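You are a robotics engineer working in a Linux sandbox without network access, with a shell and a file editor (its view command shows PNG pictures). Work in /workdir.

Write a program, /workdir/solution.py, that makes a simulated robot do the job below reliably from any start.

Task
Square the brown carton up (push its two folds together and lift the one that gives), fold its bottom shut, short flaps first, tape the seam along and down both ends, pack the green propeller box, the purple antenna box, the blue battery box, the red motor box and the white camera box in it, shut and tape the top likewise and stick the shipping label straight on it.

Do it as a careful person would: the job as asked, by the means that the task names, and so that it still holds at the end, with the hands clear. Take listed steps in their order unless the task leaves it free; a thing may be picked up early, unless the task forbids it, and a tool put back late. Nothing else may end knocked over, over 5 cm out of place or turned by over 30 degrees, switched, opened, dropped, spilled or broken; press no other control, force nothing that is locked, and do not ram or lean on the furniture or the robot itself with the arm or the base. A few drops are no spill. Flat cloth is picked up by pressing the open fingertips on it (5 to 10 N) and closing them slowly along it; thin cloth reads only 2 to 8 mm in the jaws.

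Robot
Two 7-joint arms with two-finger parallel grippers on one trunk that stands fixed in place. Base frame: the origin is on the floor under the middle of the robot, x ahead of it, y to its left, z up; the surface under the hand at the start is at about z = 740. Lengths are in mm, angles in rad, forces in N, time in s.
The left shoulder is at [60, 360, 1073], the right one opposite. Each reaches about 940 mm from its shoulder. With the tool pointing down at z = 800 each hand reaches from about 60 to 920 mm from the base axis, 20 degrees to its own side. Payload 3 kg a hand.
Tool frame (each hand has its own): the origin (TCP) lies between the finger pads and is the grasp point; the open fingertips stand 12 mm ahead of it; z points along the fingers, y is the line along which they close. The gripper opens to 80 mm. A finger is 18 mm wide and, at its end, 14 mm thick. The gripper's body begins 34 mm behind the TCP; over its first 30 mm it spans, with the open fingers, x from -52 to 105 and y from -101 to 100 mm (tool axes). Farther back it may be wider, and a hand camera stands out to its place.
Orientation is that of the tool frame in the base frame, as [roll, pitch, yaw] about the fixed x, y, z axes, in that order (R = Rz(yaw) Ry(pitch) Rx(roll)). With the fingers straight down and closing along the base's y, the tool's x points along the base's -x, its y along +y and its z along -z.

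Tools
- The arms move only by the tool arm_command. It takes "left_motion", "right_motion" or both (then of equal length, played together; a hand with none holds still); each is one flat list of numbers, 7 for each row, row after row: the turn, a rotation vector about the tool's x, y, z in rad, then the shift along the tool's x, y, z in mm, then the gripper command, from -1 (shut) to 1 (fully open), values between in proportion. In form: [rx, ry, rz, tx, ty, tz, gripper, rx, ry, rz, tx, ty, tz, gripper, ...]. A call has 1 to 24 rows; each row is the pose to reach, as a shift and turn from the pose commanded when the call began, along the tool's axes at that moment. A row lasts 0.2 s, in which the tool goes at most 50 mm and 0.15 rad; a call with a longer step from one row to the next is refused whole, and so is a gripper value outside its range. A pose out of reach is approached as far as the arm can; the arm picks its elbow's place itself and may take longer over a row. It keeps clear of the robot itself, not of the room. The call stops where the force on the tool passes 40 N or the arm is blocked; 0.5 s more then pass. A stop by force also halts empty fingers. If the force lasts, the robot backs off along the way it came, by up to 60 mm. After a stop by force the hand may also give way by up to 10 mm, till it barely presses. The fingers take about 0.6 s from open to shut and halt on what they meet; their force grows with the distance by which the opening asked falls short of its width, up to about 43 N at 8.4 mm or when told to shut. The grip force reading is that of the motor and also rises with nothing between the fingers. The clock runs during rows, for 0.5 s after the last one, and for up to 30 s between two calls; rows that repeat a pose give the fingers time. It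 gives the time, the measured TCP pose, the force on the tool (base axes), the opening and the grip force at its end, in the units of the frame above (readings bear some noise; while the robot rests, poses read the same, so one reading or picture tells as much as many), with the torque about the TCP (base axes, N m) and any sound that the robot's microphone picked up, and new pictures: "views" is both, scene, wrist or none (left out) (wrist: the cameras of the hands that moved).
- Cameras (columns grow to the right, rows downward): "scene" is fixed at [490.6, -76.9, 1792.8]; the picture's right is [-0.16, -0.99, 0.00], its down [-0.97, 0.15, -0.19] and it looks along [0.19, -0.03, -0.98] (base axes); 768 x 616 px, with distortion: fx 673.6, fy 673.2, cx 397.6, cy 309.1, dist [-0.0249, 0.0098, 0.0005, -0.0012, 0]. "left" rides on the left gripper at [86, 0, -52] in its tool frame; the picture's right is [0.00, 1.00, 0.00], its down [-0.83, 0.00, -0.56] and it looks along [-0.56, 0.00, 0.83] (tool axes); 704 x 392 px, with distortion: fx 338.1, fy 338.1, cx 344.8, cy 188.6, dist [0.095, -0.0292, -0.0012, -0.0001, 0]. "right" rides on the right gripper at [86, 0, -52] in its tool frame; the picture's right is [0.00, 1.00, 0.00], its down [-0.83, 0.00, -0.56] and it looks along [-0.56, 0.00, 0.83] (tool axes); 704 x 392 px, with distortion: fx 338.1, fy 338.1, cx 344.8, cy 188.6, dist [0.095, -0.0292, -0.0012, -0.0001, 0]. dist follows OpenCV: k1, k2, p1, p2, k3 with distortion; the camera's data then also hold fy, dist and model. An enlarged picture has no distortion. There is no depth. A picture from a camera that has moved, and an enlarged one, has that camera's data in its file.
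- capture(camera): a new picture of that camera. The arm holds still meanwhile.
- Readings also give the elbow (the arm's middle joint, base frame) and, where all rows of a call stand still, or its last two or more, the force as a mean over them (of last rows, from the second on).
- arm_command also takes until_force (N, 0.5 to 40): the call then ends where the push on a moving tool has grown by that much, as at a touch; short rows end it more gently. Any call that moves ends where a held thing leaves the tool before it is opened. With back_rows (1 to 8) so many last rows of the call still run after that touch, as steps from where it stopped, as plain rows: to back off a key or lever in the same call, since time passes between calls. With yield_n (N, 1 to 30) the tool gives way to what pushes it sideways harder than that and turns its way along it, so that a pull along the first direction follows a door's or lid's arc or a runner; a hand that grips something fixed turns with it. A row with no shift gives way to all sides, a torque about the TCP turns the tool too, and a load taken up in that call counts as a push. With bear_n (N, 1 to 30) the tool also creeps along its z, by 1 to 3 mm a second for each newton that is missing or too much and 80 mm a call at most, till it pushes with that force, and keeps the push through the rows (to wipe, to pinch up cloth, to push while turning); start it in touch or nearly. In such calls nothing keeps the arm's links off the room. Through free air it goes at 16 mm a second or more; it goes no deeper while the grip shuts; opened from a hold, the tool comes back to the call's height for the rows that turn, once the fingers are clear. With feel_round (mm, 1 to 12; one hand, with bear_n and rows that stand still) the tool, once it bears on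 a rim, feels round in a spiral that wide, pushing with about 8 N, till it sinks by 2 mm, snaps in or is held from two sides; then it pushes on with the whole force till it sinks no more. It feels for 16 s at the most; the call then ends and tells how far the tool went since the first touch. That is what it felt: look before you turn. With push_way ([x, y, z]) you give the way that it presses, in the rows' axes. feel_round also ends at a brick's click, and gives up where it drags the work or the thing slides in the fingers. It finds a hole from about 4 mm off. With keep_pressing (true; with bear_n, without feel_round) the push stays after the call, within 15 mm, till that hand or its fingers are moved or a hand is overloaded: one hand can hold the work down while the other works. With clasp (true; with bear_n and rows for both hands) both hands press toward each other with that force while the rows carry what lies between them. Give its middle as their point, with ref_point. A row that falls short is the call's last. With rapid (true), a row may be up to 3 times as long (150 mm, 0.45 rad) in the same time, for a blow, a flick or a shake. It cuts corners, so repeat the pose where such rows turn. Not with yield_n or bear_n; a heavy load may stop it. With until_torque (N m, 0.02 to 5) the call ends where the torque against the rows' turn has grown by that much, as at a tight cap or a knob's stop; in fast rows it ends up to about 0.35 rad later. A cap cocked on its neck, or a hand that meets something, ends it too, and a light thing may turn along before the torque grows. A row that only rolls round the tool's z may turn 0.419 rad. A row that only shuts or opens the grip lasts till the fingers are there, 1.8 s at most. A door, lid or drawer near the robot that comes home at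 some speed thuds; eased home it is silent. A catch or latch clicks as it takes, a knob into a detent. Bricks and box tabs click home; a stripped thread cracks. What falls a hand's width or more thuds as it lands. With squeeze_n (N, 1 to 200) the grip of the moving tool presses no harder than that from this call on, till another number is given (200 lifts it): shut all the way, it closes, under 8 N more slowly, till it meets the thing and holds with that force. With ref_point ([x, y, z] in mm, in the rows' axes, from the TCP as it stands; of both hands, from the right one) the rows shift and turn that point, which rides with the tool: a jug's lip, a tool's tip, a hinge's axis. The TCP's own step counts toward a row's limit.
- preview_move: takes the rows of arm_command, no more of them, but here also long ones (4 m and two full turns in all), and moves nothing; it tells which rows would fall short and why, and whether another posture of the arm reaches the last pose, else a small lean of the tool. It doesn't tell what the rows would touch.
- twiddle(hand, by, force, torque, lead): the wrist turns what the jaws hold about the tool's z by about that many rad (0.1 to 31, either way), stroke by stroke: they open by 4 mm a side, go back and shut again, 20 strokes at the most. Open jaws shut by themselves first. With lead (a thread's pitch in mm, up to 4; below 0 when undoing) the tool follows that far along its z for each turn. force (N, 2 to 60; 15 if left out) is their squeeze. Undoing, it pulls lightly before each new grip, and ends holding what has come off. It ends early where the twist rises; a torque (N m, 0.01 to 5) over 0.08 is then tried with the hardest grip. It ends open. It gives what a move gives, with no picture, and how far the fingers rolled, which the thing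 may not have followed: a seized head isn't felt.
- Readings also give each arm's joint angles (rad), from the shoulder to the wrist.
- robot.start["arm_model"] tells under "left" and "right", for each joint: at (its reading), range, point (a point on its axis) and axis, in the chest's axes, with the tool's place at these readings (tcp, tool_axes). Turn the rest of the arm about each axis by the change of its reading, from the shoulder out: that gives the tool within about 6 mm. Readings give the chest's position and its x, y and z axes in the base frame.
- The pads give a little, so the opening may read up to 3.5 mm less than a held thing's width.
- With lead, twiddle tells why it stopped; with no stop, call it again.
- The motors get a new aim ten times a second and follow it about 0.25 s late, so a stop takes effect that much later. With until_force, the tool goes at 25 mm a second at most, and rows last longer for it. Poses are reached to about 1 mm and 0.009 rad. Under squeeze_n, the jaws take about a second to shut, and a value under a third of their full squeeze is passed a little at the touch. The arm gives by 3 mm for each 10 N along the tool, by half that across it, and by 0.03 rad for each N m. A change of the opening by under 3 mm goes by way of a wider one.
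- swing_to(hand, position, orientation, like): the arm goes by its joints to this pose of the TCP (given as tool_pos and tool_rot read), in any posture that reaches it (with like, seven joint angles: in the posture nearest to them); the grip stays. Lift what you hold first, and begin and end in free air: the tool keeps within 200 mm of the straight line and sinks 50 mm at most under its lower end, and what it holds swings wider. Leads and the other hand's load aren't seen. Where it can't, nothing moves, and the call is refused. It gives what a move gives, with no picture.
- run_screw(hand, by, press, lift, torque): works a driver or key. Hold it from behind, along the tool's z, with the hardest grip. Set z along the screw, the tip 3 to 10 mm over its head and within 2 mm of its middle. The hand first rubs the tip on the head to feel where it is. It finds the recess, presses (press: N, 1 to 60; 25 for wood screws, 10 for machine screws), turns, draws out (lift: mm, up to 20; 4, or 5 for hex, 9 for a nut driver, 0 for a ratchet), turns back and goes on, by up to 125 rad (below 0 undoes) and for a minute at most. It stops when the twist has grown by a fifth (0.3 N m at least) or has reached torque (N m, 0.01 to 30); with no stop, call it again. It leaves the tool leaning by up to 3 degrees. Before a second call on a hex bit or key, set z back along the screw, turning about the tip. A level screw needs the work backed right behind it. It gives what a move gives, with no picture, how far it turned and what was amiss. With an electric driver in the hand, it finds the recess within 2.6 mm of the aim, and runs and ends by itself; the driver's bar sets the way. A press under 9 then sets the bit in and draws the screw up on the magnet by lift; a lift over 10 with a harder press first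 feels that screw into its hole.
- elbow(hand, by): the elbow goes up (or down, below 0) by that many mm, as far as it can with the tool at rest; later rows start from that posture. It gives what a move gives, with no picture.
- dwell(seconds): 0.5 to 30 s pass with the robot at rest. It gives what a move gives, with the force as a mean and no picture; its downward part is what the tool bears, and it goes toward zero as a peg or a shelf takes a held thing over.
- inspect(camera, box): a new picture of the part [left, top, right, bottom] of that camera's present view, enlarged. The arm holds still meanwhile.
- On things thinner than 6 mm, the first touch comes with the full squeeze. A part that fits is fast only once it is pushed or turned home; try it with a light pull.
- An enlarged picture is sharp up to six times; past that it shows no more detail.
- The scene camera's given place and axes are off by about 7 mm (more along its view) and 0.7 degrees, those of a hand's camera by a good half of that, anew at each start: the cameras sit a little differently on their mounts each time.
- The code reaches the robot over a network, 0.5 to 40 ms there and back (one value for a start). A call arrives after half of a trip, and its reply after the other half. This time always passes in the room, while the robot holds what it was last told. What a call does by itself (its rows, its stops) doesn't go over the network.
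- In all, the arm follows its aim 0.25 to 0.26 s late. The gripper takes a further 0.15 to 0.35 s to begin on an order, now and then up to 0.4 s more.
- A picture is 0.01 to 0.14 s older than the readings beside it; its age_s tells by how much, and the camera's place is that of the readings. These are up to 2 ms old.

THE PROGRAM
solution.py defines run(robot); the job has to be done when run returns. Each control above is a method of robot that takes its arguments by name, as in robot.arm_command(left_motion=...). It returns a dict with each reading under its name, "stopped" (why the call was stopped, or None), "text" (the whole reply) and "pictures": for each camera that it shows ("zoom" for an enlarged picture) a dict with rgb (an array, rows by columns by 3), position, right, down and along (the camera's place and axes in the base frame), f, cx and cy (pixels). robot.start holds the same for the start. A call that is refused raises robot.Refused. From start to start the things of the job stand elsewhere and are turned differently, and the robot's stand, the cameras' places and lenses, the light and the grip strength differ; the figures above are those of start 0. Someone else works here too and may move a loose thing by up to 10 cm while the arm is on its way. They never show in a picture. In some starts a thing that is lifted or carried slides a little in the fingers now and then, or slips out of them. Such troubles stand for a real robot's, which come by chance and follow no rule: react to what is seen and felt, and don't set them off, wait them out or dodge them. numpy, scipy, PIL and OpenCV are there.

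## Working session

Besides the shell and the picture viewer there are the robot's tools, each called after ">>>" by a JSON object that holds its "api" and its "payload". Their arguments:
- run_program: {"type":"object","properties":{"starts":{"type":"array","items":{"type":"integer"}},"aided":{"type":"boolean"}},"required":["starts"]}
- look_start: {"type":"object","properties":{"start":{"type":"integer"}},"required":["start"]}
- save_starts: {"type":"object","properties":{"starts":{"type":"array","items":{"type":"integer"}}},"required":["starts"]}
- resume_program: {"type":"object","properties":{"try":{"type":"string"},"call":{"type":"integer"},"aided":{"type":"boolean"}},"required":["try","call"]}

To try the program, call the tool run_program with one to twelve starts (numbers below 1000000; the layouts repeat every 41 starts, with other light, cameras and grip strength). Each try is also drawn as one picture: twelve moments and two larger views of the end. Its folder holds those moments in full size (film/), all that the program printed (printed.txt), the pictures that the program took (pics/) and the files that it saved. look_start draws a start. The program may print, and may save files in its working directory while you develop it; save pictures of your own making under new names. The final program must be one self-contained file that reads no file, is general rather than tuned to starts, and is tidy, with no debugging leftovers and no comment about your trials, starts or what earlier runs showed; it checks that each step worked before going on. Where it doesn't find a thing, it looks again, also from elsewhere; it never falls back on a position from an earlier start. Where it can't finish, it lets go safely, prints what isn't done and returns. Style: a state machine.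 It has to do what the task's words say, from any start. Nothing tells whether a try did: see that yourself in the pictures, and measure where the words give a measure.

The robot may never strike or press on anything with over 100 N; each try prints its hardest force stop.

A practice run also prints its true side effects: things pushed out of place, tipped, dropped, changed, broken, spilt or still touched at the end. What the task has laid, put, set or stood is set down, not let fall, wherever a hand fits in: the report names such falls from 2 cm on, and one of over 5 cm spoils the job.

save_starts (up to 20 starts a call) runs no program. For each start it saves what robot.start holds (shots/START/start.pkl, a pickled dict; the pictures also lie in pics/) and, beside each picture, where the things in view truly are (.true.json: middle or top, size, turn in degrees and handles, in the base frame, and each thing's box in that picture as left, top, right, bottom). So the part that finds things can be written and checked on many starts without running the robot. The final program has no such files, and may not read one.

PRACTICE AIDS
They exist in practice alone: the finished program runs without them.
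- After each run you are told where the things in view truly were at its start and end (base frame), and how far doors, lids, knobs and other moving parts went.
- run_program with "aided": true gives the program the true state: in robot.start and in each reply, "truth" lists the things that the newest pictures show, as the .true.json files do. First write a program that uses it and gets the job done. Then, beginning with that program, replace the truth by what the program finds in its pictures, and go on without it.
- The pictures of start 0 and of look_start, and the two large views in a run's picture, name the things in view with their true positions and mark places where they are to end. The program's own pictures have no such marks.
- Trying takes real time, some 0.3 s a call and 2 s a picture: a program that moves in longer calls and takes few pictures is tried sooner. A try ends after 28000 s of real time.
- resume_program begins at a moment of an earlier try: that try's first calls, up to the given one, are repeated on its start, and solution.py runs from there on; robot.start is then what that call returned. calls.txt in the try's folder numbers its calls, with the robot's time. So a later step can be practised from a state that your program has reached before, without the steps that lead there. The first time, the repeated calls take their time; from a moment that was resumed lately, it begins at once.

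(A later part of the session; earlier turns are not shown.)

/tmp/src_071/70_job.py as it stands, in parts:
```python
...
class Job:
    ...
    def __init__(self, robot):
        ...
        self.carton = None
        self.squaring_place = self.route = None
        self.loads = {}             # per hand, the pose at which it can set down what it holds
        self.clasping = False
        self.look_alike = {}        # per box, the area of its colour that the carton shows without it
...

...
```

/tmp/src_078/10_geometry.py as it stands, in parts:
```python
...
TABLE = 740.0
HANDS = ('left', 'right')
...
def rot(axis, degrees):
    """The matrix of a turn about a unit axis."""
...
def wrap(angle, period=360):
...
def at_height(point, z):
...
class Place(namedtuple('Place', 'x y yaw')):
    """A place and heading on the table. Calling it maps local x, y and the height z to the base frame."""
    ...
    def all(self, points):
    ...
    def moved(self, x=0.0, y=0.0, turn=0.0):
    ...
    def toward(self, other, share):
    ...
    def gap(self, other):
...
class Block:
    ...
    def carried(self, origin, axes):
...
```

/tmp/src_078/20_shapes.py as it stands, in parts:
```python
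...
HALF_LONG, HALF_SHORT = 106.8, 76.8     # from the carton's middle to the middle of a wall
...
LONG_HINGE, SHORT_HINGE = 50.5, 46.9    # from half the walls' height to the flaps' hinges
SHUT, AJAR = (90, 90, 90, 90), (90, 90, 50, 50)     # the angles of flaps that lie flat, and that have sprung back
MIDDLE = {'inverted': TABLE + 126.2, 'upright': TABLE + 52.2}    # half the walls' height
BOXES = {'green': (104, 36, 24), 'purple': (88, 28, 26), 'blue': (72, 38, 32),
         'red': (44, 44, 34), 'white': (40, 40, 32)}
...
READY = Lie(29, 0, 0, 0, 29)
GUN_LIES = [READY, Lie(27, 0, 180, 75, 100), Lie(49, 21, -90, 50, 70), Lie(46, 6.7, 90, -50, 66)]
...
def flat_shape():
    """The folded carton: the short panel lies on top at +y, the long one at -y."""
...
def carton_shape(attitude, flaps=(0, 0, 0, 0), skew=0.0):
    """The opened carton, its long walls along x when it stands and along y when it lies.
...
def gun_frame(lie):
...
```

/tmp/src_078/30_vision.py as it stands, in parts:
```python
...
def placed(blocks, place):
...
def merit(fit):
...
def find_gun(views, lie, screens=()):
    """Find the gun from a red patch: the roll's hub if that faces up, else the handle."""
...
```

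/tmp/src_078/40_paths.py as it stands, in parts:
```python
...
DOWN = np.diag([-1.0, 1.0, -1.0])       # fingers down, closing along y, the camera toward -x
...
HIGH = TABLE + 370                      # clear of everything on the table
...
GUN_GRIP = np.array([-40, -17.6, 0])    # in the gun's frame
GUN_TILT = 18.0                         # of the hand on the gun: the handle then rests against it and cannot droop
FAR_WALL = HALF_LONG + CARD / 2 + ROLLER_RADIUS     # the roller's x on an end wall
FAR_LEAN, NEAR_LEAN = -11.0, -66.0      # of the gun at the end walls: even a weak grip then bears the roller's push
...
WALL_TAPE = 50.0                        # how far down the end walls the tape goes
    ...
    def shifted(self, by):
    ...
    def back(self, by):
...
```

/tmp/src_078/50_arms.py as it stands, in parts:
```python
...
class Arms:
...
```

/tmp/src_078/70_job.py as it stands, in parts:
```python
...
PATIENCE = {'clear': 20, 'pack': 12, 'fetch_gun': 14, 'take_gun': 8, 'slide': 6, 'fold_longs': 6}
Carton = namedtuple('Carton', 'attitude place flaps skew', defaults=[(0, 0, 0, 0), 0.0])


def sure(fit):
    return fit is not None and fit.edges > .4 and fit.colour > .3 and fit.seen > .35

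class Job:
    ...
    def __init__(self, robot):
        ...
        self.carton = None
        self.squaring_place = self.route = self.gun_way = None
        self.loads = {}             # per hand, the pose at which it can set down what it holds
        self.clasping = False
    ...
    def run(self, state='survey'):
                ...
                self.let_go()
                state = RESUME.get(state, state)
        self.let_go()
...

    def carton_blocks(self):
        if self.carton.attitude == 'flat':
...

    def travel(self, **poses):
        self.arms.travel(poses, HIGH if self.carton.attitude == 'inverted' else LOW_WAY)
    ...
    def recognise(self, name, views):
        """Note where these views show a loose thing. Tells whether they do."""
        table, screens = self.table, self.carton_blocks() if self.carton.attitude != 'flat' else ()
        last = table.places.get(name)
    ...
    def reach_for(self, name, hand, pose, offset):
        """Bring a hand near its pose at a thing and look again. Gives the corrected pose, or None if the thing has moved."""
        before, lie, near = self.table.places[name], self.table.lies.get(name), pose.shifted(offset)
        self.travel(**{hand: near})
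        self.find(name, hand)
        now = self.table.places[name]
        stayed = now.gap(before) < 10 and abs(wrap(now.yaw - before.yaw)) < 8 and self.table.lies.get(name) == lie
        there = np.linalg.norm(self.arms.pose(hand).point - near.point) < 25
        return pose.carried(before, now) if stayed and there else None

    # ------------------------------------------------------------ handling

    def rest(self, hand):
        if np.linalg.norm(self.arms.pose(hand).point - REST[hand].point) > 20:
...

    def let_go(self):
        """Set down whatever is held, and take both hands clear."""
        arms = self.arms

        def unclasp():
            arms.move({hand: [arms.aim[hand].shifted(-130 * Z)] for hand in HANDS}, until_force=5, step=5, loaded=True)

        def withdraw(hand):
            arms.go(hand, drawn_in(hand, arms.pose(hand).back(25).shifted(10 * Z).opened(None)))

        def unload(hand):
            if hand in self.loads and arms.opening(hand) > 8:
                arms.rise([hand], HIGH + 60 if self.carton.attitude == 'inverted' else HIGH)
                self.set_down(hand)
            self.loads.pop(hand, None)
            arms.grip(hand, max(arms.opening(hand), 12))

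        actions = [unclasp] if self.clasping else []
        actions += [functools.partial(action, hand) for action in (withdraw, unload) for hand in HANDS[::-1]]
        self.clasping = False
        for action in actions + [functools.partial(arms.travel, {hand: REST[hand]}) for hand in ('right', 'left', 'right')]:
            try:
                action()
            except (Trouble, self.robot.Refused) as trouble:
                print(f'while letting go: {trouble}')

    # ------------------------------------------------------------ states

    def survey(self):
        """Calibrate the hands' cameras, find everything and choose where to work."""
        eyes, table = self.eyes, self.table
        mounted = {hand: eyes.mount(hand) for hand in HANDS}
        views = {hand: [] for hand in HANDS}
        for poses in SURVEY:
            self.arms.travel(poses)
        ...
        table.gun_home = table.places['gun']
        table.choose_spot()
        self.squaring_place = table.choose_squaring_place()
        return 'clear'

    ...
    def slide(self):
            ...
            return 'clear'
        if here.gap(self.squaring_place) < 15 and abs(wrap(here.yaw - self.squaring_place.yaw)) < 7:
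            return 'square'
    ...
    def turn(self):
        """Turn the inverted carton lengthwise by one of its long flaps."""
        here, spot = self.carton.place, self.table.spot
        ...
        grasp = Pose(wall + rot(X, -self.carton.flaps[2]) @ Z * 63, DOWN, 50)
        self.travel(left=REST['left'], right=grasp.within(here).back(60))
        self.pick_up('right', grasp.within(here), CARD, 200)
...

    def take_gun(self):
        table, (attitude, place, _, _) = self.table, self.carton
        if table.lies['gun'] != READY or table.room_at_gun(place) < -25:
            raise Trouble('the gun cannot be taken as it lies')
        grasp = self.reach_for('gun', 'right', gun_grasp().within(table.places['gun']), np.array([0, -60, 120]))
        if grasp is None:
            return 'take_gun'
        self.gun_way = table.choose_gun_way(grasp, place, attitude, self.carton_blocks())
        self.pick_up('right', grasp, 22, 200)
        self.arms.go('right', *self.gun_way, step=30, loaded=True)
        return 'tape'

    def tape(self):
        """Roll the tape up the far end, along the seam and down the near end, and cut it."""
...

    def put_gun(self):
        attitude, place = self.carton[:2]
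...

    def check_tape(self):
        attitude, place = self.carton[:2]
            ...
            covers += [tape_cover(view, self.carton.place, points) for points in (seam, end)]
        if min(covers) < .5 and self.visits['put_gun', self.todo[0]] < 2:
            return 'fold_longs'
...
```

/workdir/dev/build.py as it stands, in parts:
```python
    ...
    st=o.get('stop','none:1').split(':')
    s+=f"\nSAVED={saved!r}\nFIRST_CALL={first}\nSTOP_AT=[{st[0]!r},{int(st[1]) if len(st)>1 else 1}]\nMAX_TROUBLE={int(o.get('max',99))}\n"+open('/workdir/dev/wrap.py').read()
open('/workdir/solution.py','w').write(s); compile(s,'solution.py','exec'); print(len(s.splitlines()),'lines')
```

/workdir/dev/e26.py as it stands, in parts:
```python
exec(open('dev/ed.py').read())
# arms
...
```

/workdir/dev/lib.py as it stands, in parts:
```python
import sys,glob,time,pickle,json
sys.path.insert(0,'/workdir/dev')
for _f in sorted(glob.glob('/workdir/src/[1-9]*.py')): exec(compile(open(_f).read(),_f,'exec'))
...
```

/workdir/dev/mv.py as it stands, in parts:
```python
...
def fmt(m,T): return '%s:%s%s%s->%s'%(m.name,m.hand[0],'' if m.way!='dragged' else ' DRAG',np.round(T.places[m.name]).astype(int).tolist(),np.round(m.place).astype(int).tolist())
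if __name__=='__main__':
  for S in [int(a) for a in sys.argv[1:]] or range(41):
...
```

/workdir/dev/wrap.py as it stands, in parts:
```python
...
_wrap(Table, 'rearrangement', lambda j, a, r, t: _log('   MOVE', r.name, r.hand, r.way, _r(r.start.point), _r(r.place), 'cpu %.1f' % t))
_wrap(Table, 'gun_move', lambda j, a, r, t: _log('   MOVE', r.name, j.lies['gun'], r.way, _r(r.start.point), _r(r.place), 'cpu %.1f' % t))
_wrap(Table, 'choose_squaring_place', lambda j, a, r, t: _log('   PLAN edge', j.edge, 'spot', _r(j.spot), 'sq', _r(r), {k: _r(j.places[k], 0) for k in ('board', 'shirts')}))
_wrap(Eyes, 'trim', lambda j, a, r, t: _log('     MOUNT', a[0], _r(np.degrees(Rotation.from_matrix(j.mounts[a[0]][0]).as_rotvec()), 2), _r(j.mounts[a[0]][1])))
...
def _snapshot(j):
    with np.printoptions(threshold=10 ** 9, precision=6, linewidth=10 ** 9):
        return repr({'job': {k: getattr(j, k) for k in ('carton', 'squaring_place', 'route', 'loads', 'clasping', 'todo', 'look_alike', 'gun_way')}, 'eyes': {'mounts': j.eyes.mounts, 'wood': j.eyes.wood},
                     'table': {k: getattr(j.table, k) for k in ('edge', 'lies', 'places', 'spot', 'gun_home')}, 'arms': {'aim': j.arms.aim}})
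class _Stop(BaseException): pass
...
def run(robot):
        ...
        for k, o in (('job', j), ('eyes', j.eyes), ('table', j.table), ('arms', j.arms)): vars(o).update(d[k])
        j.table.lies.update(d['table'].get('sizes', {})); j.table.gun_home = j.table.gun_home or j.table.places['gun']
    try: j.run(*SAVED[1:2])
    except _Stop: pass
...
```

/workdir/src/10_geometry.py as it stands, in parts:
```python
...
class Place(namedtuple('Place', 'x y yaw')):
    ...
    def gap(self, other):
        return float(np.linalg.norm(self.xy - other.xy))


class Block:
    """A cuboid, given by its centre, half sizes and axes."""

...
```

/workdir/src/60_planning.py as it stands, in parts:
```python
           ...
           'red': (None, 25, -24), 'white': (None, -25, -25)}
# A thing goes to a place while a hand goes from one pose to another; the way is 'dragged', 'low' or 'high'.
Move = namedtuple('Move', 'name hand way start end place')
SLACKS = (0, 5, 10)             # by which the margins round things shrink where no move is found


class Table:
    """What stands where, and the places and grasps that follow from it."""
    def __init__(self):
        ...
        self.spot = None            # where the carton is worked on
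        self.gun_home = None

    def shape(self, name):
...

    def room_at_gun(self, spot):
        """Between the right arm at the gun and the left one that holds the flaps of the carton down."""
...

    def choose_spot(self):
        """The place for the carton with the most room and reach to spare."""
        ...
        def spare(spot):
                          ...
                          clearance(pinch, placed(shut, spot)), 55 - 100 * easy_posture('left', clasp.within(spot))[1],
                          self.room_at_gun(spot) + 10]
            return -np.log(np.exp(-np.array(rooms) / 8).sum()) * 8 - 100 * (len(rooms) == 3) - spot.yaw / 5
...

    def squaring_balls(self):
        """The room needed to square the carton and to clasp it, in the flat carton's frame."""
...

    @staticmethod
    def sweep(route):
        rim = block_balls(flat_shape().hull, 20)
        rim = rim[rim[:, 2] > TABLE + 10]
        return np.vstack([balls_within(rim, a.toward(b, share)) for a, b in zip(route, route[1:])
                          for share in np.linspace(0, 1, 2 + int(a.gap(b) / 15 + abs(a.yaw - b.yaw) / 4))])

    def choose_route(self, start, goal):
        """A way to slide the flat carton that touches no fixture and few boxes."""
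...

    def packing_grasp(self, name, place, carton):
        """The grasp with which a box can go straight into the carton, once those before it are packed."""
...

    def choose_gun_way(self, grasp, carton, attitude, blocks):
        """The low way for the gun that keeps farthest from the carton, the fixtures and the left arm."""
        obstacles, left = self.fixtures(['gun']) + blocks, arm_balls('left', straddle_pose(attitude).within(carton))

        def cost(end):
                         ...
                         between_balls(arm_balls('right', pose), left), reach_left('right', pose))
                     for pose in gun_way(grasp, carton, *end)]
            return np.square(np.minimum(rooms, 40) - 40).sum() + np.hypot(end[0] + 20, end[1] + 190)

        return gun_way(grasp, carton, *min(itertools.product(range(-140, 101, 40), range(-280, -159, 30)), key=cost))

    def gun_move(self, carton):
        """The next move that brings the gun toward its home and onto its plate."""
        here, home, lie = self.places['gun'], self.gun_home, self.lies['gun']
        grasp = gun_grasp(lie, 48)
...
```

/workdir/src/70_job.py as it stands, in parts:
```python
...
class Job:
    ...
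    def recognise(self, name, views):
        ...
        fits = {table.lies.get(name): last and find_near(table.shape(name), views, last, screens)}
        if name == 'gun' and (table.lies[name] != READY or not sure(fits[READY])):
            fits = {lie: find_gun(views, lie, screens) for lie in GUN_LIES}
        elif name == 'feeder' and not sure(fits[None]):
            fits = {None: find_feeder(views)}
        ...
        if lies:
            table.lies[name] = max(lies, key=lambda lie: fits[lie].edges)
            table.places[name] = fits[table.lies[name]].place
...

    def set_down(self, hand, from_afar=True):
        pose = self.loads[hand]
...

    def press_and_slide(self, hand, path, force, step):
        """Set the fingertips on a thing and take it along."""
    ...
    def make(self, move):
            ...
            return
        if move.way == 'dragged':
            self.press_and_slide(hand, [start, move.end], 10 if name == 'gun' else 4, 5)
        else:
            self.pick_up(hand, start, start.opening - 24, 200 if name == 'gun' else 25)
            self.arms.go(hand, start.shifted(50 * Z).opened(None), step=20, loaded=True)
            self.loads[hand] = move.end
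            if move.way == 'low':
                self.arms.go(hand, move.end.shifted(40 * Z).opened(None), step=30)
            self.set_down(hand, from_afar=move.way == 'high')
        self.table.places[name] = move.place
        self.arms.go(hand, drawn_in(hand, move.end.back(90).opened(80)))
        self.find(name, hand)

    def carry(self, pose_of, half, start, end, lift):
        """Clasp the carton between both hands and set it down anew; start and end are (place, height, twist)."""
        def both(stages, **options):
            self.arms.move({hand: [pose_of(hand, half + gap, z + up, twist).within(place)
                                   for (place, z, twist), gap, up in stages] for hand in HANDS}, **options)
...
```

```bash
cd /workdir; cat dev/ed.py; cat > /tmp/e1.py <<'E'
exec(open('dev/ed.py').read())
sub('60',"""        self.gun_home = None
""","""        self.gun_home = None        # where the gun was found
        self.gun_stand = None       # where it waits while there is taping to do
""")
between('60',"    def room_at_gun(self, spot):","    def choose_spot(self):",'''    @staticmethod
    def room_between_arms(carton, gun):
        """Between the right arm at the gun and the left one that holds the flaps of the carton down."""
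        grasp = gun_grasp().within(gun)
        return between_balls(np.vstack([arm_balls('right', pose) for pose in (grasp, grasp.back(35))]),
                             arm_balls('left', straddle_pose('upright').within(carton)))

''')
sub('60',"self.room_at_gun(spot) + 10]","self.room_between_arms(spot, self.gun_home) + 10]")
sub('60',"    def squaring_balls(self):",'''    def choose_gun_stand(self):
        """The gun's home, or a place near it if that leaves too little room between the arms."""
        home, hands = self.gun_home, balls_within(self.work_balls()[0], self.spot)
        obstacles = self.fixtures(['gun'])

        def worth(place):
            return min(self.room_between_arms(self.spot, place) - ARM_ROOM, clearance(self.rim('gun', place), obstacles) - 10,
                       clearance(hands, placed(self.shape('gun').hull, place)), 30) - place.gap(home) / 15

        places = [Place(home.x + x, home.y - y, yaw) for x in range(0, 151, 25) for y in (0, 20, 40) for yaw in (0, 12, 24)]
        self.gun_stand = home if self.room_between_arms(self.spot, home) > ARM_ROOM + 5 else max(places, key=worth)

    def gun_lies_at(self, place):
        return self.lies['gun'] == READY and self.places['gun'].near(place, 25, 12)

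    def squaring_balls(self):''')
sub('60',"SLACKS = (0, 5, 10) ","ARM_ROOM = 40                   # what the robot itself keeps free between its arms\nSLACKS = (0, 5, 10) ")
sub('10',"""        return float(np.linalg.norm(self.xy - other.xy))
""","""        return float(np.linalg.norm(self.xy - other.xy))

    def near(self, other, gap, turn):
        return self.gap(other) < gap and abs(wrap(self.yaw - other.yaw)) < turn
""")
sub('70',"""        table.choose_spot()
""","""        table.choose_spot()
        table.choose_gun_stand()
""")
sub('70',"if here.gap(self.squaring_place) < 15 and abs(wrap(here.yaw - self.squaring_place.yaw)) < 7:","if here.near(self.squaring_place, 15, 7):")
between('70',"        before, lie, near = self.table.places[name]","    # ------------------------------------------------------------ handling",'''        before, lie, near = self.table.places[name], self.table.lies.get(name), pose.shifted(offset)
        self.travel(**{hand: near})
        self.find(name, hand)
        now = self.table.places[name]
        if not now.near(before, 10, 8) or self.table.lies.get(name) != lie:
            return None
        if np.linalg.norm(self.arms.pose(hand).point - near.point) > 25:
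            self.travel(**{hand: near})
        return pose.carried(before, now)

''')
between('70',"    def let_go(self):","    # ------------------------------------------------------------ states",'''    def let_go(self):
        """Set down whatever is held, and take both hands clear. An empty hand makes room first."""
        arms = self.arms

        def unclasp():
            arms.move({hand: [arms.aim[hand].shifted(-130 * Z)] for hand in HANDS}, until_force=5, step=5, loaded=True)

        def withdraw(hand):
            if hand not in self.loads:
                arms.grip(hand, max(arms.opening(hand), 12))
            arms.go(hand, drawn_in(hand, arms.pose(hand).back(25).shifted(10 * Z).opened(None)))

        def leave(hand):
            if hand in self.loads:
                from_afar = np.linalg.norm(arms.pose(hand).point - self.loads[hand].point) > 80
                if from_afar:
                    arms.rise([hand], HIGH + 60 if self.carton.attitude == 'inverted' else HIGH)
                self.set_down(hand, from_afar)
            if np.linalg.norm(arms.pose(hand).point - REST[hand].point) > 20:
                arms.travel({hand: REST[hand]})

        self.loads = {hand: pose for hand, pose in self.loads.items() if arms.opening(hand) > 8}
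        hands = sorted(HANDS[::-1], key=lambda hand: hand in self.loads)
        actions = [unclasp] if self.clasping else []
        actions += [functools.partial(action, hand) for action in (withdraw, leave, leave) for hand in hands]
        self.clasping = False
        for action in actions:
            try:
                action()
            except (Trouble, self.robot.Refused) as trouble:
                print(f'while letting go: {trouble}')
                self.loads = {hand: pose for hand, pose in self.loads.items() if arms.opening(hand) > 8}

''')
sub('70',"state = RESUME.get(state, state)","state = None if self.loads else RESUME.get(state, state)")
between('70','        """Turn the inverted carton lengthwise','        self.travel(left=REST[\'left\'], right=grasp.within(here).back(60))','''        """Bring the carton lengthwise onto the spot by one of its long flaps."""
        here, spot = self.carton.place, self.table.spot
        if here.near(spot, 15, 6):
            return 'fold_longs'
        wall = rot(Z, -self.carton.skew) @ [0, -HALF_SHORT, MIDDLE[self.carton.attitude] + LONG_HINGE]
        grasp = Pose(wall + rot(X, -self.carton.flaps[2]) @ Z * 63, DOWN, 50)
''')
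sub('70',"""        arms = self.arms
        if self.visits['fold_longs', self.todo[0]] > 1 or self.todo[0].startswith('tape'):
            self.locate_carton(others=[self.carton._replace(flaps=AJAR)])
        attitude, place, flaps, _ = self.carton
""","""        arms = self.arms
        if not self.table.gun_lies_at(self.table.gun_stand):
            return 'fetch_gun'
        if self.visits['fold_longs', self.todo[0]] > 1 or self.todo[0].startswith('tape'):
            self.locate_carton(others=[self.carton._replace(flaps=AJAR)])
        attitude, place, flaps, _ = self.carton
        if not place.near(self.table.spot, 30, 9) and -25 < flaps[2] < 65:
            return 'turn'
""")
between('70',"    def take_gun(self):","    def tape(self):",'''    def take_gun(self):
        table = self.table
        if table.lies['gun'] != READY or table.room_between_arms(self.carton.place, table.places['gun']) < ARM_ROOM - 15:
            raise Trouble('the gun cannot be taken as it lies')
        grasp = self.reach_for('gun', 'right', gun_grasp().within(table.places['gun']), np.array([0, -60, 120]))
        if grasp is None:
            return 'take_gun'
        way = table.choose_gun_way(grasp, self.carton)
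        self.pick_up('right', grasp, 22, 200)
        self.arms.go('right', *way, step=30, loaded=True)
        return 'tape'

''')
between('70',"    def put_gun(self):","    def check_tape(self):",'''    def gun_goal(self):
        """Where the gun belongs by now."""
        taped = self.carton.attitude == 'upright' and self.visits['put_gun', self.todo[0]] and not self.retaping
        return self.table.gun_home if taped else self.table.gun_stand

    def put_gun(self):
        table, (attitude, place, _, _) = self.table, self.carton
        self.taped = True
        grasp = self.loads['right'] = self.loads['right'].carried(table.places['gun'], self.gun_goal())
        table.places['gun'] = self.gun_goal()
        aside = gun_pose(-FAR_WALL - 25, top_of(attitude) - WALL_TAPE, -20, -135).within(place)
        self.arms.go('right', aside, *table.choose_gun_way(grasp, self.carton)[::-1], step=30)
        self.set_down('right', from_afar=False)
        self.arms.go('left', *(steady_pose(attitude, *stage).within(place) for stage in ((20,), (100, 100))), loaded=True)
        return 'check_tape'

    def fetch_gun(self):
        """See where the gun lies, and bring it to where it belongs."""
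        if self.taped and self.visits['fetch_gun', self.todo[0]] >= PATIENCE['fetch_gun']:
            print('The gun is not back in its place.')
            return 'check_tape'
        self.locate_carton(others=[] if self.taped else [self.carton._replace(flaps=AJAR)])
        self.rest('left')
        self.find('gun', 'right')
        while not self.table.gun_lies_at(self.gun_goal()):
            self.make(self.table.gun_move(self.gun_goal(), self.carton_blocks()))
            if not self.table.gun_lies_at(self.gun_goal()):
                return 'fetch_gun'
        return 'check_tape' if self.taped else 'fold_longs'

''')
sub('70',"""        taped = self.carton.attitude == 'upright' and self.visits['put_gun', self.todo[0]] and not self.retaping
        return self.table.gun_home if taped else self.table.gun_stand""","""        return self.table.gun_home if self.taped and self.carton.attitude == 'upright' else self.table.gun_stand""")
sub('70',"""        while not self.table.gun_lies_at(self.gun_goal()):
            self.make(self.table.gun_move(self.gun_goal(), self.carton_blocks()))
            if not self.table.gun_lies_at(self.gun_goal()):
                return 'fetch_gun'
        return 'check_tape' if self.taped else 'fold_longs'
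""","""        if self.table.gun_lies_at(self.gun_goal()):
            return 'check_tape' if self.taped else 'fold_longs'
        self.make(self.table.gun_move(self.gun_goal(), self.carton_blocks()))
        return 'fetch_gun'
""")
sub('70',"""        if min(covers) < .5 and self.visits""","""        self.taped = False
        if min(covers) < .5 and self.visits""")
sub('70',"""        self.squaring_place = self.route = self.gun_way = None
""","""        self.squaring_place = self.route = None
        self.taped = False          # whether a strip is on that has not been checked yet
""")
sub('60',"""    def choose_gun_way(self, grasp, carton, attitude, blocks):
        \"\"\"The low way for the gun that keeps farthest from the carton, the fixtures and the left arm.\"\"\"
        obstacles, left = self.fixtures(['gun']) + blocks, arm_balls('left', straddle_pose(attitude).within(carton))
""","""    def choose_gun_way(self, grasp, carton):
        \"\"\"The low way for the gun that keeps farthest from the carton, the fixtures and the left arm.\"\"\"
        obstacles = self.fixtures(['gun']) + carton.blocks()
        left = arm_balls('left', straddle_pose(carton.attitude).within(carton.place))
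""")
sub('60',"for pose in gun_way(grasp, carton, *end)]","for pose in gun_way(grasp, carton.place, *end)]")
sub('60',"        return gun_way(grasp, carton, *min(itertools.product(range(-140, 101, 40), range(-280, -159, 30)), key=cost))",
"        ends = itertools.product(range(-140, 101, 40), range(-280, -159, 30))\n        return gun_way(grasp, carton.place, *min(ends, key=cost))")
between('70',"Carton = namedtuple(","def sure(fit):",'''

''')
between('70',"    def carton_blocks(self):","    def travel(self","")
sub('70',"self.carton_blocks()","self.carton.blocks()",4)
sub('60',"class Table:",'''class Carton(namedtuple('Carton', 'attitude place flaps skew', defaults=[(0, 0, 0, 0), 0.0])):
    """The carton: 'flat', 'lying', 'inverted' or 'upright', with the angles of its upper flaps."""

    def blocks(self):
        shape = flat_shape() if self.attitude == 'flat' else carton_shape(self.attitude, self.flaps, self.skew)
        return placed(shape.hull, self.place)


class Table:''')
sub('60',"""    def gun_move(self, carton):
        \"\"\"The next move that brings the gun toward its home and onto its plate.\"\"\"
        here, home, lie = self.places['gun'], self.gun_home, self.lies['gun']""","""    def gun_move(self, home, carton):
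        \"\"\"The next move that brings the gun toward a place and onto its plate.\"\"\"
        here, lie = self.places['gun'], self.lies['gun']""")
E
cp -r src /tmp/src_pre1; python /tmp/e1.py; grep -n "carton_blocks\|gun_way" src/*.py; sed -n 8,20p src/70_job.py
```

```text
def sub(p,a,b,cnt=1):
    import glob; p=glob.glob('/workdir/src/'+p+'*')[0] if not p.startswith('dev') else '/workdir/'+p
    s=open(p).read(); assert s.count(a)==cnt or (cnt==0 and a in s),(p,a,s.count(a)); open(p,'w').write(s.replace(a,b))
def between(p,a,b,new):
    import glob; p=glob.glob('/workdir/src/'+p+'*')[0] if not p.startswith('dev') else '/workdir/'+p
    s=open(p).read(); assert s.count(a)==1,(a,s.count(a)); i=s.index(a); j=s.index(b,i+1) if b else len(s); open(p,'w').write(s[:i]+new+s[j:])
src/40_paths.py:293:def gun_way(grasp, place, x, y):
src/60_planning.py:239:    def choose_gun_way(self, grasp, carton):
src/60_planning.py:247:                     for pose in gun_way(grasp, carton.place, *end)]
src/60_planning.py:251:        return gun_way(grasp, carton.place, *min(ends, key=cost))
src/70_job.py:466:        way = table.choose_gun_way(grasp, self.carton)
src/70_job.py:539:        self.arms.go('right', aside, *table.choose_gun_way(grasp, self.carton)[::-1], step=30)
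         'shut the top', 'tape the top', 'stick the label']
# Where to go on after trouble, if not with the same state, and how often a state may run for one step of the job.
RESUME = {'slide': 'clear', 'square': 'assess', 'stand': 'assess', 'flip': 'assess', 'take_gun': 'fetch_gun',
          'tape': 'fetch_gun', 'put_gun': 'fetch_gun', 'stick': 'rub'}
PATIENCE = {'clear': 20, 'pack': 12, 'fetch_gun': 14, 'take_gun': 8, 'slide': 6, 'fold_longs': 6}


def sure(fit):
    return fit is not None and fit.edges > .4 and fit.colour > .3 and fit.seen > .35


class Job:
    """The state machine: each state is a method that gives the name of the next one."""
```

```bash
cd /workdir; cat > /tmp/e2.py <<'E'
exec(open('dev/ed.py').read())
sub('70',"'fold_longs': 6}","'fold_longs': 10}")
sub('70',"""            if hand not in self.loads:
                arms.grip(hand, max(arms.opening(hand), 12))
""","""            if hand not in self.loads and arms.opening(hand) < 10:
                arms.grip(hand, 14)
""")
between('60',"    def gun_move(self, home, carton):",None,'''    def slides(self, hand, name, obstacles, good):
        """Moves that slide the gun by its handle to a good place, turning it toward its stand."""
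        here = self.places[name]
        least = min(clearance(self.rim(name, here), obstacles) - 1, 8)
        poses = [pose.within(here) for pose in handle_grasps(self.lies[name])]
        poses = [pose for pose in poses if self.is_free(hand, pose, obstacles + self.hull(name)[1:])]
        turn = wrap(self.gun_stand.yaw - here.yaw)
        places = [Place(here.x + x, here.y + y, here.yaw + by) for x in range(-200, 151, 50) for y in range(-200, 51, 50)
                  for by in {np.clip(turn, -most, most) for most in (0, 45, 90)}] if poses else []
        for place in sorted(filter(self.on_table, places), key=self.way_to_stand):
            track = [here.toward(place, share) for share in np.linspace(1, 0, 12)]
            if (clearance(self.rim(name, place), obstacles) > 25
                    and clearance(np.vstack([self.rim(name, p) for p in track]), obstacles) > least and good(place)):
                for pose in poses:
                    path = [pose.carried(here, p) for p in track]
                    if all(within_reach(hand, p) for p in path[::4]) and clearance(balls_along(path), obstacles) > 6:
                        yield Move(name, hand, 'slid', pose, path[0], place)

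    def on_table(self, gun):
        """Whether the gun's middle is no nearer to an edge than is known to be safe."""
        return gun.x > self.edge + 150 and gun.y > self.gun_stand.y - 25

    def way_to_stand(self, gun):
        return gun.gap(self.gun_stand) + 2 * abs(wrap(gun.yaw - self.gun_stand.yaw))

    def gun_lifts(self, goal, obstacles):
        """Moves that lift the gun to a goal. If it does not lie on its plate, they tip it over near there."""
        here, lie = self.places['gun'], self.lies['gun']
        release = Pose(at_height(GUN_GRIP, TABLE + lie.release), rot(X, lie.tip) @ downward(0, -GUN_TILT - 1), 48)
        shifts = itertools.product(range(-150, 1, 50), range(0, 121, 40), (0, -20, 20, 180)) if lie.tip else [(0, 0, 0)]
        for x, y, turn in sorted(shifts, key=lambda shift: np.linalg.norm(np.subtract(shift, (0, max(lie.tip, 0), 0)))):
            place = Place(goal.x + x, goal.y + y, here.yaw + wrap(goal.yaw + turn - here.yaw))
            if not lie.tip or (self.is_free('right', release.within(place), obstacles)
                               and clearance(self.rim('gun', place), obstacles) > 35):
                sweep = np.vstack([self.rim('gun', here.toward(place, share)) for share in np.linspace(.1, .9, 9)])
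                way = 'low' if abs(place.yaw - here.yaw) < 70 and clearance(sweep, obstacles) > 20 else 'high'
                yield Move('gun', 'right', way, gun_grasp(lie, 48).within(here), release.within(place), place)

    def gun_move(self, goal, carton):
        """The next move that brings the gun toward a goal: a lift, else a move to where it can be lifted, or nearer."""
        def liftable(place, slack=0):
            grasp = gun_grasp(self.lies['gun'], 48).within(place)
            return self.on_table(place) and self.is_free('right', grasp, self.obstacles('gun', carton, slack - 15))

        def nearer(place):
            return self.on_table(place) and self.way_to_stand(place) < self.way_to_stand(here) - 40

        here = self.places['gun']
        for slack in SLACKS:
            obstacles = self.obstacles('gun', carton, slack)
            moves = [means(hand, 'gun', obstacles, good) for hand in HANDS[::-1] for good in (liftable, nearer)
                     for means in (self.slides, self.drags)]
            if self.is_free('right', gun_grasp(self.lies['gun'], 48).within(here), self.obstacles('gun', carton, slack - 15)):
                moves.insert(0, self.gun_lifts(goal, obstacles))
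            for move in itertools.chain(*moves):
                return move
        raise Trouble('found no way to get at the gun')
''')
sub('60',"""        def liftable(place, slack=0):
            grasp = gun_grasp(self.lies['gun'], 48).within(place)
            return self.on_table(place) and self.is_free('right', grasp, self.obstacles('gun', carton, slack - 15))
""","""        def free(place, slack):
            return self.is_free('right', gun_grasp(self.lies['gun'], 48).within(place), self.obstacles('gun', carton, slack))

        def liftable(place):
            return self.on_table(place) and free(place, -15)
""")
sub('60',"""            if self.is_free('right', gun_grasp(self.lies['gun'], 48).within(here), self.obstacles('gun', carton, slack - 15)):
""","""            if free(here, slack):
""")
sub('60',"    def packing_grasp(self","""    def is_free(self, hand, pose, obstacles):
        return within_reach(hand, pose) and self.roomiest(hand, [(pose, 0)], obstacles) is not None

    def packing_grasp(self""")
sub('60',"the way is 'dragged', 'low' or 'high'.","the way is 'dragged', 'slid', 'low' or 'high'.")
sub('40',"def gun_way(",'''def handle_grasps(lie):
    """Ways to hold the lying gun for sliding it, the most upright first."""
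    origin, axes = gun_frame(lie)
    return [Pose(origin + axes @ [x, GUN_GRIP[1], 0], downward(azimuth, pitch), 48)
            for pitch in (0, -20, 20, 35) for x in (-75, -125) for azimuth in (0, 180)]


def gun_way(''')
between('70',"    def set_down(self","    def press_and_slide",'''    def release(self, hand):
        self.arms.grip(hand, self.loads.pop(hand).opening)
        self.arms.go(hand, self.arms.pose(hand).back(40).opened(None))

    def set_down(self, hand, from_afar=True):
        held = self.loads[hand].opened(None)
        if from_afar:
            self.travel(**{hand: held.shifted(35 * Z)})
        self.arms.go(hand, held.shifted(22 * Z))
        self.arms.touch(hand, held.shifted(-8 * Z), 4)
        self.release(hand)

''')
between('70',"        if move.way == 'dragged':","        self.table.places[name] = move.place",'''        if move.way == 'dragged':
            self.press_and_slide(hand, [start, move.end], 10 if name == 'gun' else 4, 5)
        else:
            self.pick_up(hand, start, start.opening - 24, 200 if name == 'gun' else 25)
        if move.way == 'slid':
            here = self.table.places[name]
            goal = move.place._replace(yaw=here.yaw + wrap(move.place.yaw - here.yaw))
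            self.arms.go(hand, *(start.carried(here, here.toward(goal, share)).opened(None)
                                 for share in np.linspace(0, 1, 12)), step=15, turn=5, loaded=True)
            self.release(hand)
        elif move.way != 'dragged':
            self.arms.go(hand, start.shifted(50 * Z).opened(None), step=20, loaded=True)
            self.loads[hand] = move.end
            if move.way == 'low':
                self.arms.go(hand, move.end.shifted(40 * Z).opened(None), step=30)
            self.set_down(hand, from_afar=move.way == 'high')
''')
between('70',"        if name == 'gun' and (table.lies[name] != READY","        elif name == 'feeder'",'''        if name == 'gun' and not (sure(fits[table.lies[name]]) and fits[table.lies[name]].colour > .55):
            fits = {lie: find_gun(views, lie, screens) for lie in GUN_LIES}
            fits = {lie: fit for lie, fit in fits.items() if fit and fit.seen > .6}
''')
sub('70',"key=lambda lie: fits[lie].edges)","key=lambda lie: merit(fits[lie]))")
sub('dev/wrap.py',"'look_alike', 'gun_way')","'look_alike', 'taped')")
sub('dev/wrap.py',"'spot', 'gun_home')}","'spot', 'gun_home', 'gun_stand')}")
sub('dev/wrap.py',"j.table.gun_home = j.table.gun_home or j.table.places['gun']","j.table.gun_home = j.table.gun_home or j.table.places['gun']\n        if j.table.gun_stand is None: j.table.choose_gun_stand()")
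sub('dev/wrap.py',"'sq', _r(r),","'sq', _r(r), 'home', _r(j.gun_home), 'stand', _r(j.gun_stand),")
sub('dev/wrap.py',"r.name, j.lies['gun'], r.way,","r.name, j.lies['gun'].roll, _r(j.places['gun'], 0), r.hand, r.way,")
E
python /tmp/e2.py; cat dev/lib.py | head -20; cat > dev/gm.py <<'E'
"""gun stands and planned gun recoveries from random falls"""
import sys; sys.path.insert(0,'/workdir/dev')
from mv import *
def stand(S):
    T,sq,flat=setup(S); T.gun_home=T.places['gun']; T.choose_gun_stand()
    for n in BOXES: del T.places[n]
    return T
if __name__=='__main__':
  if len(sys.argv)==1:
    for S in range(41):
        T=stand(S)
        if T.gun_stand!=T.gun_home:
            cb=Carton('inverted',T.spot,(90,90,0,0)).blocks(); m=T.gun_move(T.gun_stand,cb)
            print(S,np.round(T.gun_home),np.round(T.gun_stand),round(T.room_between_arms(T.spot,T.gun_stand)),m.way,round(clearance(T.rim('gun',T.gun_stand),T.fixtures(['gun']))))
  else:
    for k in range(*map(int,sys.argv[1].split(':'))):
        rng=np.random.default_rng(k); S=k%41; T=stand(S); cb=Carton('inverted',T.spot,AJAR).blocks()
        while 1:
            p=T.spot.moved(rng.uniform(-200,300),rng.uniform(-380,-60))._replace(yaw=rng.uniform(-180,180)); T.lies['gun']=GUN_LIES[rng.integers(4)]
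            if clearance(T.rim('gun',p),T.obstacles('gun',cb))>3 and p.y>T.gun_home.y-100 and p.x>T.edge+60: break
        T.places['gun']=p; out=[]; t0=time.time()
        try:
            for i in range(6):
                m=T.gun_move(T.gun_stand,cb); out.append('%s %s%s'%(m.hand[0],m.way,np.round(m.place).astype(int).tolist())); T.places['gun']=m.place
                if m.way in('low','high'): break
            else: out.append('LOOP')
        except Trouble as e: out.append('TROUBLE')
        print(k,T.lies['gun'].roll,np.round(p).astype(int).tolist(),'%.0fs'%(time.time()-t0),' '.join(out).replace(', ',','),flush=True)
E
export OMP_NUM_THREADS=1; python dev/build.py >/dev/null; python dev/gm.py; timeout 500 python dev/gm.py 0:50
```

```text
import sys,glob,time,pickle,json
sys.path.insert(0,'/workdir/dev')
for _f in sorted(glob.glob('/workdir/src/[1-9]*.py')): exec(compile(open(_f).read(),_f,'exec'))
from data import *
np.set_printoptions(precision=2,suppress=True,linewidth=200)
CT=np.column_stack([[0,1,0],unit([-.827,0,-.562]),unit([-.562,0,.827])])
def draw(view,lines,im=None,col=(0,255,255),sc=2):
    if im is None: im=cv2.resize(view.rgb[...,::-1],None,fx=sc,fy=sc,interpolation=cv2.INTER_CUBIC)
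    for p in view.project(np.asarray(lines).reshape(-1,3)):
        if np.abs(p).max()<5000: cv2.circle(im,tuple(((p+.5)*sc*8-4).astype(int)),8,col,-1,cv2.LINE_AA,3)
    return im
def drawfit(view,shape,place,im=None,col=(0,255,255),sc=2):
    w,s=visible_edges(view,shape,place)
    return draw(view,place()+points_on(shape.lines,w,s)@place.axes.T,im,col,sc)
import os
def calib(s):
    f=f'/workdir/dev/cal/{s}.pkl'
    if not os.path.exists(f):
        os.makedirs('/workdir/dev/cal',exist_ok=True); d=pickle.load(open(f'/workdir/shots/{s}/start.pkl','rb')); out={}
        for h in HANDS:
3 [ 581. -496.   -2.] [ 581. -496.   24.] 54 low 69
4 [ 608. -436.   11.] [ 758. -476.    0.] 69 high 25
24 [ 654. -495.    7.] [ 754. -535.    0.] 99 low 36
25 [ 620. -342.    1.] [ 620. -362.   24.] 48 low 68
35 [ 580. -412.   -7.] [ 580. -452.   24.] 55 low 36
37 [ 616. -488.    4.] [ 616. -488.   24.] 59 low 39
38 [ 643. -474.    0.] [ 743. -494.    0.] 77 low 45
40 [ 692. -382.  -16.] [ 692. -382.   12.] 62 low 46
0 0 [761, -83, 38] 4s l dragged[718,-125,38] r dragged[741,-181,38] r dragged[741,-281,38] r high[688,-537,10]
1 90 [606, -424, 118] 0s r high[714,-607,-35]
2 180 [613, -426, 113] 0s r high[636,-475,6]
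3 90 [500, -541, 108] 0s r high[481,-496,4]
4 -90 [663, -443, 8] 0s r low[758,-476,0]
5 180 [529, -374, -33] 0s r low[722,-384,-4]
6 -90 [719, -398, -47] 2s r dragged[795,-582,-47] r low[668,-608,12]
7 180 [626, -450, -20] 0s r slid[726,-550,6] r high[827,-562,-14]
8 90 [649, -524, -8] 0s r low[732,-622,11]
9 180 [565, -568, 119] 0s r high[680,-505,3]
10 -90 [649, -380, 38] 0s r low[694,-491,9]
11 -90 [501, -427, 37] 0s r low[691,-562,-1]
12 0 [662, -441, 61] 0s r low[723,-585,5]
13 90 [805, -134, 112] 0s r dragged[773,-120,112] r high[751,-459,12]
14 90 [748, -286, 94] 0s r high[782,-557,8]
15 0 [773, -432, 79] 0s r high[685,-538,14]
16 0 [681, -363, 164] 0s r high[636,-534,18]
17 180 [567, -441, -26] 0s r low[751,-474,-6]
18 90 [717, -278, -136] 23s r dragged[674,-321,-136] r dragged[632,-363,-136] r dragged[609,-418,-136] r dragged[609,-478,-136] r dragged[632,-534,-136] TROUBLE
19 90 [676, -386, 41] 0s r low[649,-535,19]
20 0 [598, -405, -136] 4s r dragged[658,-405,-136] r dragged[681,-461,-136] r slid[781,-511,-46] r low[758,-499,4]
21 0 [703, -465, 102] 0s r high[625,-505,19]
22 180 [682, -377, -148] 0s r slid[682,-477,-58] r low[695,-455,-19]
23 -90 [546, -300, -11] 8s r dragged[523,-356,-11] r dragged[523,-416,-11] r dragged[523,-476,-11] r dragged[708,-552,-11] r low[609,-488,16]
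24 0 [616, -425, 27] 0s r high[754,-535,0]
25 -90 [544, -322, 35] 0s r low[620,-322,24]
26 90 [511, -403, -117] 23s r dragged[571,-403,-117] r dragged[571,-463,-117] r dragged[631,-463,-117] r dragged[631,-523,-117] r dragged[674,-565,-117] TROUBLE
27 180 [594, -393, 160] 0s r high[649,-416,-13]
28 0 [524, -420, 135] 0s r high[740,-500,7]
29 -90 [488, -443, 7] 1s r dragged[531,-485,7] r low[831,-444,-12]
30 -90 [545, -455, -147] 17s r dragged[605,-455,-147] r dragged[665,-455,-147] r dragged[688,-511,-147] TROUBLE
31 0 [710, -404, -77] 0s r slid[660,-504,11] r low[673,-495,11]
32 180 [529, -385, -44] 0s r dragged[567,-477,-44] r low[735,-478,13]
33 0 [499, -585, -57] 0s r high[687,-532,24]
34 90 [711, -247, -116] 11s r dragged[688,-302,-116] r dragged[665,-358,-116] r dragged[642,-413,-116] r dragged[642,-473,-116] r dragged[665,-529,-116] r dragged[688,-584,-116] LOOP
35 0 [515, -431, -60] 0s r slid[565,-431,24] r low[580,-452,24]
36 90 [538, -505, 142] 0s r high[632,-657,9]
37 -90 [617, -415, 173] 0s r dragged[585,-401,173] r high[616,-448,24]
38 -90 [628, -443, 100] 0s r high[743,-454,0]
39 180 [687, -319, -131] 3s r dragged[644,-362,-131] r dragged[602,-404,-131] r slid[652,-554,-41] r low[628,-462,-6]
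40 0 [512, -290, -165] 1s r slid[612,-390,-165] r high[692,-382,12]
41 90 [761, -295, 44] 0s r low[688,-537,10]
42 90 [692, -452, 20] 0s r low[714,-607,-35]
43 90 [769, -376, 91] 0s r dragged[737,-363,91] r high[686,-555,6]
44 0 [515, -528, -34] 0s r slid[565,-478,24] r low[581,-496,24]
45 -90 [747, -336, 62] 0s r high[758,-476,0]
46 -90 [821, -158, 89] 0s r high[722,-424,-4]
47 90 [803, -281, 116] 0s r dragged[771,-268,116] r high[668,-648,12]
48 0 [627, -328, 5] 1s r dragged[557,-399,5] r low[827,-562,6]
49 180 [667, -541, -144] 0s r slid[717,-641,-54] r low[682,-582,11]
```

```bash
cd /workdir; cat > /tmp/e3.py <<'E'
exec(open('dev/ed.py').read())
sub('40',"""    return [Pose(origin + axes @ [x, GUN_GRIP[1], 0], downward(azimuth, pitch), 48)
            for pitch in (0, -20, 20, 35) for x in (-75, -125) for azimuth in (0, 180)]""",
"""    return [Pose(origin + axes @ [x, GUN_GRIP[1], 0], downward(azimuth, pitch), 48).raised(TABLE + 20)
            for pitch in (0, -20, 20, 35) for x in (-85, -125) for azimuth in (0, 180)]""")
sub('60',"placed(self.shape('gun').hull, place)), 30) - place.gap(home) / 15","placed(self.shape('gun').hull, place)), 18) - place.gap(home) / 15")
E
python /tmp/e3.py; export OMP_NUM_THREADS=1; python dev/gm.py; for k in 18 23 26 30 34 6; do python dev/gm.py $k:$((k+1)); done; python - <<'E'
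import sys; sys.path.insert(0,'dev')
from gm import *
T=stand(30); T.lies['gun']=GUN_LIES[2]; here=T.places['gun']=Place(545,-455,-147); cb=Carton('inverted',T.spot,AJAR).blocks(); ob=T.obstacles('gun',cb)
for p in handle_grasps(T.lies['gun']):
    p=p.within(here); b=hand_balls(p); print(np.round(p.point),within_reach('right',p),round(clearance(b,ob)),round(clearance(b,T.hull('gun')[1:])),round((b[:,2]-b[:,3]).min()-TABLE),T.is_free('right',p,ob+T.hull('gun')[1:]))
E
```

```text
3 [ 581. -496.   -2.] [ 581. -496.   24.] 54 low 69
4 [ 608. -436.   11.] [ 758. -476.    0.] 69 high 25
24 [ 654. -495.    7.] [ 754. -535.    0.] 99 low 36
25 [ 620. -342.    1.] [ 620. -362.   24.] 48 low 68
35 [ 580. -412.   -7.] [ 580. -452.   24.] 55 low 36
37 [ 616. -488.    4.] [ 616. -488.   24.] 59 low 39
38 [ 643. -474.    0.] [ 743. -494.    0.] 77 low 45
40 [ 692. -382.  -16.] [ 692. -382.   12.] 62 low 46
18 90 [717, -278, -136] 5s r dragged[674,-321,-136] r dragged[632,-363,-136] r dragged[609,-418,-136] r slid[659,-518,-46] r low[587,-529,10]
23 -90 [546, -300, -11] 9s r dragged[523,-356,-11] r dragged[523,-416,-11] r dragged[523,-476,-11] r dragged[708,-552,-11] r low[609,-488,16]
26 90 [511, -403, -117] 4s r dragged[571,-403,-117] r dragged[571,-463,-117] r slid[721,-563,-27] r low[703,-569,2]
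30 -90 [545, -455, -147] 19s r dragged[605,-455,-147] r dragged[665,-455,-147] r dragged[688,-511,-147] TROUBLE
34 90 [711, -247, -116] 8s r dragged[688,-302,-116] r dragged[665,-358,-116] r dragged[642,-413,-116] r dragged[642,-473,-116] r slid[742,-623,-26] r low[755,-602,5]
6 -90 [719, -398, -47] 1s r dragged[795,-582,-47] r low[668,-608,12]
[ 617. -408.  775.] False 46 -23 23 False
[ 617. -408.  775.] True 46 -45 23 False
[ 648. -388.  761.] False 40 2 9 False
[ 648. -388.  761.] True 40 -45 9 False
[ 617. -408.  775.] False 44 -7 23 False
[ 617. -408.  775.] True 49 -42 23 False
[ 648. -388.  761.] False 37 22 9 False
[ 648. -388.  761.] True 42 -28 9 False
[ 617. -408.  775.] False 49 -43 23 False
[ 617. -408.  775.] True 44 -10 23 False
[ 648. -388.  761.] False 42 -10 9 False
[ 648. -388.  761.] True 37 -10 9 False
[ 617. -408.  775.] True 51 -33 24 False
[ 617. -408.  775.] True 38 12 24 False
[ 648. -388.  761.] True 44 -23 9 False
[ 648. -388.  761.] True 34 12 9 False
```

```bash
cd /workdir; cat dev/build.py; cat > dev/x5.py <<'E'
# practice of the recovery: open the fingers at a random row of the gun's way
_N=[0]; _rng=[None]
def _drop(j):
    _N[0]+=1; j.visits.clear(); j.taped=False; _TR.clear()
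    if j.robot.t>T_END: raise _Stop
    _rng[0]=_rng[0] or np.random.default_rng(int(j.table.gun_home.x*100))
    table,arms,(att,place,_,_)=j.table,j.arms,j.carton
    _log('STATE drop call',j.robot.n,'t %.0f'%j.robot.t); j.rest('left')
    grasp=j.reach_for('gun','right',gun_grasp().within(table.places['gun']),np.array([0,-60,120]))
    way=table.choose_gun_way(grasp,j.carton); j.pick_up('right',grasp,22,200)
    R=lambda x,up,lean,y=0: gun_pose(x,top_of(att)+up,lean,y).within(place)
    rows=arms._rows({'right':way},30,8.4)[0]['right']; a=arms.aim['right']; arms.aim['right']=rows[-1]
    n=len(rows); rows+=[rows[-1]]*2+arms._rows({'right':[drawn_in('right',R(70,70,0,-150)),R(FAR_WALL+20,35,FAR_LEAN),R(FAR_WALL+20,-10,FAR_LEAN)]},48,8.4)[0]['right']; arms.aim['right']=a
    k=int(_rng[0].integers(12,min(len(rows)-3,33))); _log('   DROP row',k,'of',n,len(rows))
    rows=rows[:k]+[r.opened(45) for r in rows[k:k+3]]
    try:
        if len(rows)>24: arms.go('right',*rows[:12],loaded=True); rows=rows[12:]
        arms.go('right',*rows,loaded=True)
    except Trouble: pass
    j.loads={}; j.taped=True; j.let_go()
    return 'fetch_gun'
T_END=820
_ct=Job.check_tape
Job.flip=_drop
Job.check_tape=lambda j: _drop(j) if _N[0] else _ct(j)
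E
python dev/build.py max=5 exp=x5.py
```

```text
"""build.py [final] [stop=state:n] [max=n] [resume=runs/xxx:call]"""
import sys,glob,json
o=dict(a.split('=') if '=' in a else (a,1) for a in sys.argv[1:])
s=''.join(open(f).read()+('\n' if i else '\n') for i,f in enumerate(sorted(glob.glob('/workdir/src/[1-9]*.py'))))
import re
s=re.sub(r'\n{4,}','\n\n\n',s).rstrip('\n')+'\n'
if 'final' not in o:
    saved=[]; first=0
    if 'resume' in o:
        for one in o['resume'].split(','):
            d,c=one.split(':'); first=int(c)
            if not d.startswith('runs'): d='runs/'+d
            x=[x for x in map(json.loads,open(f'/workdir/{d}/states.jsonl')) if x[0]==first][0 if 'firststate' in o else -1]
            if 'state' in o: x[1]=o['state']
            x.append(float(re.findall(r'STATE \w+ call %d t (\d+)'%first,open(f'/workdir/{d}/log.txt').read())[0]))
            saved.append(x)
    if 'exp' in o: s+='\n'+open('/workdir/dev/'+o['exp']).read()
    st=o.get('stop','none:1').split(':')
    s+=f"\nSAVED={saved!r}\nFIRST_CALL={first}\nSTOP_AT=[{st[0]!r},{int(st[1]) if len(st)>1 else 1}]\nMAX_TROUBLE={int(o.get('max',99))}\n"+open('/workdir/dev/wrap.py').read()
open('/workdir/solution.py','w').write(s); compile(s,'solution.py','exec'); print(len(s.splitlines()),'lines')
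2520 lines
```

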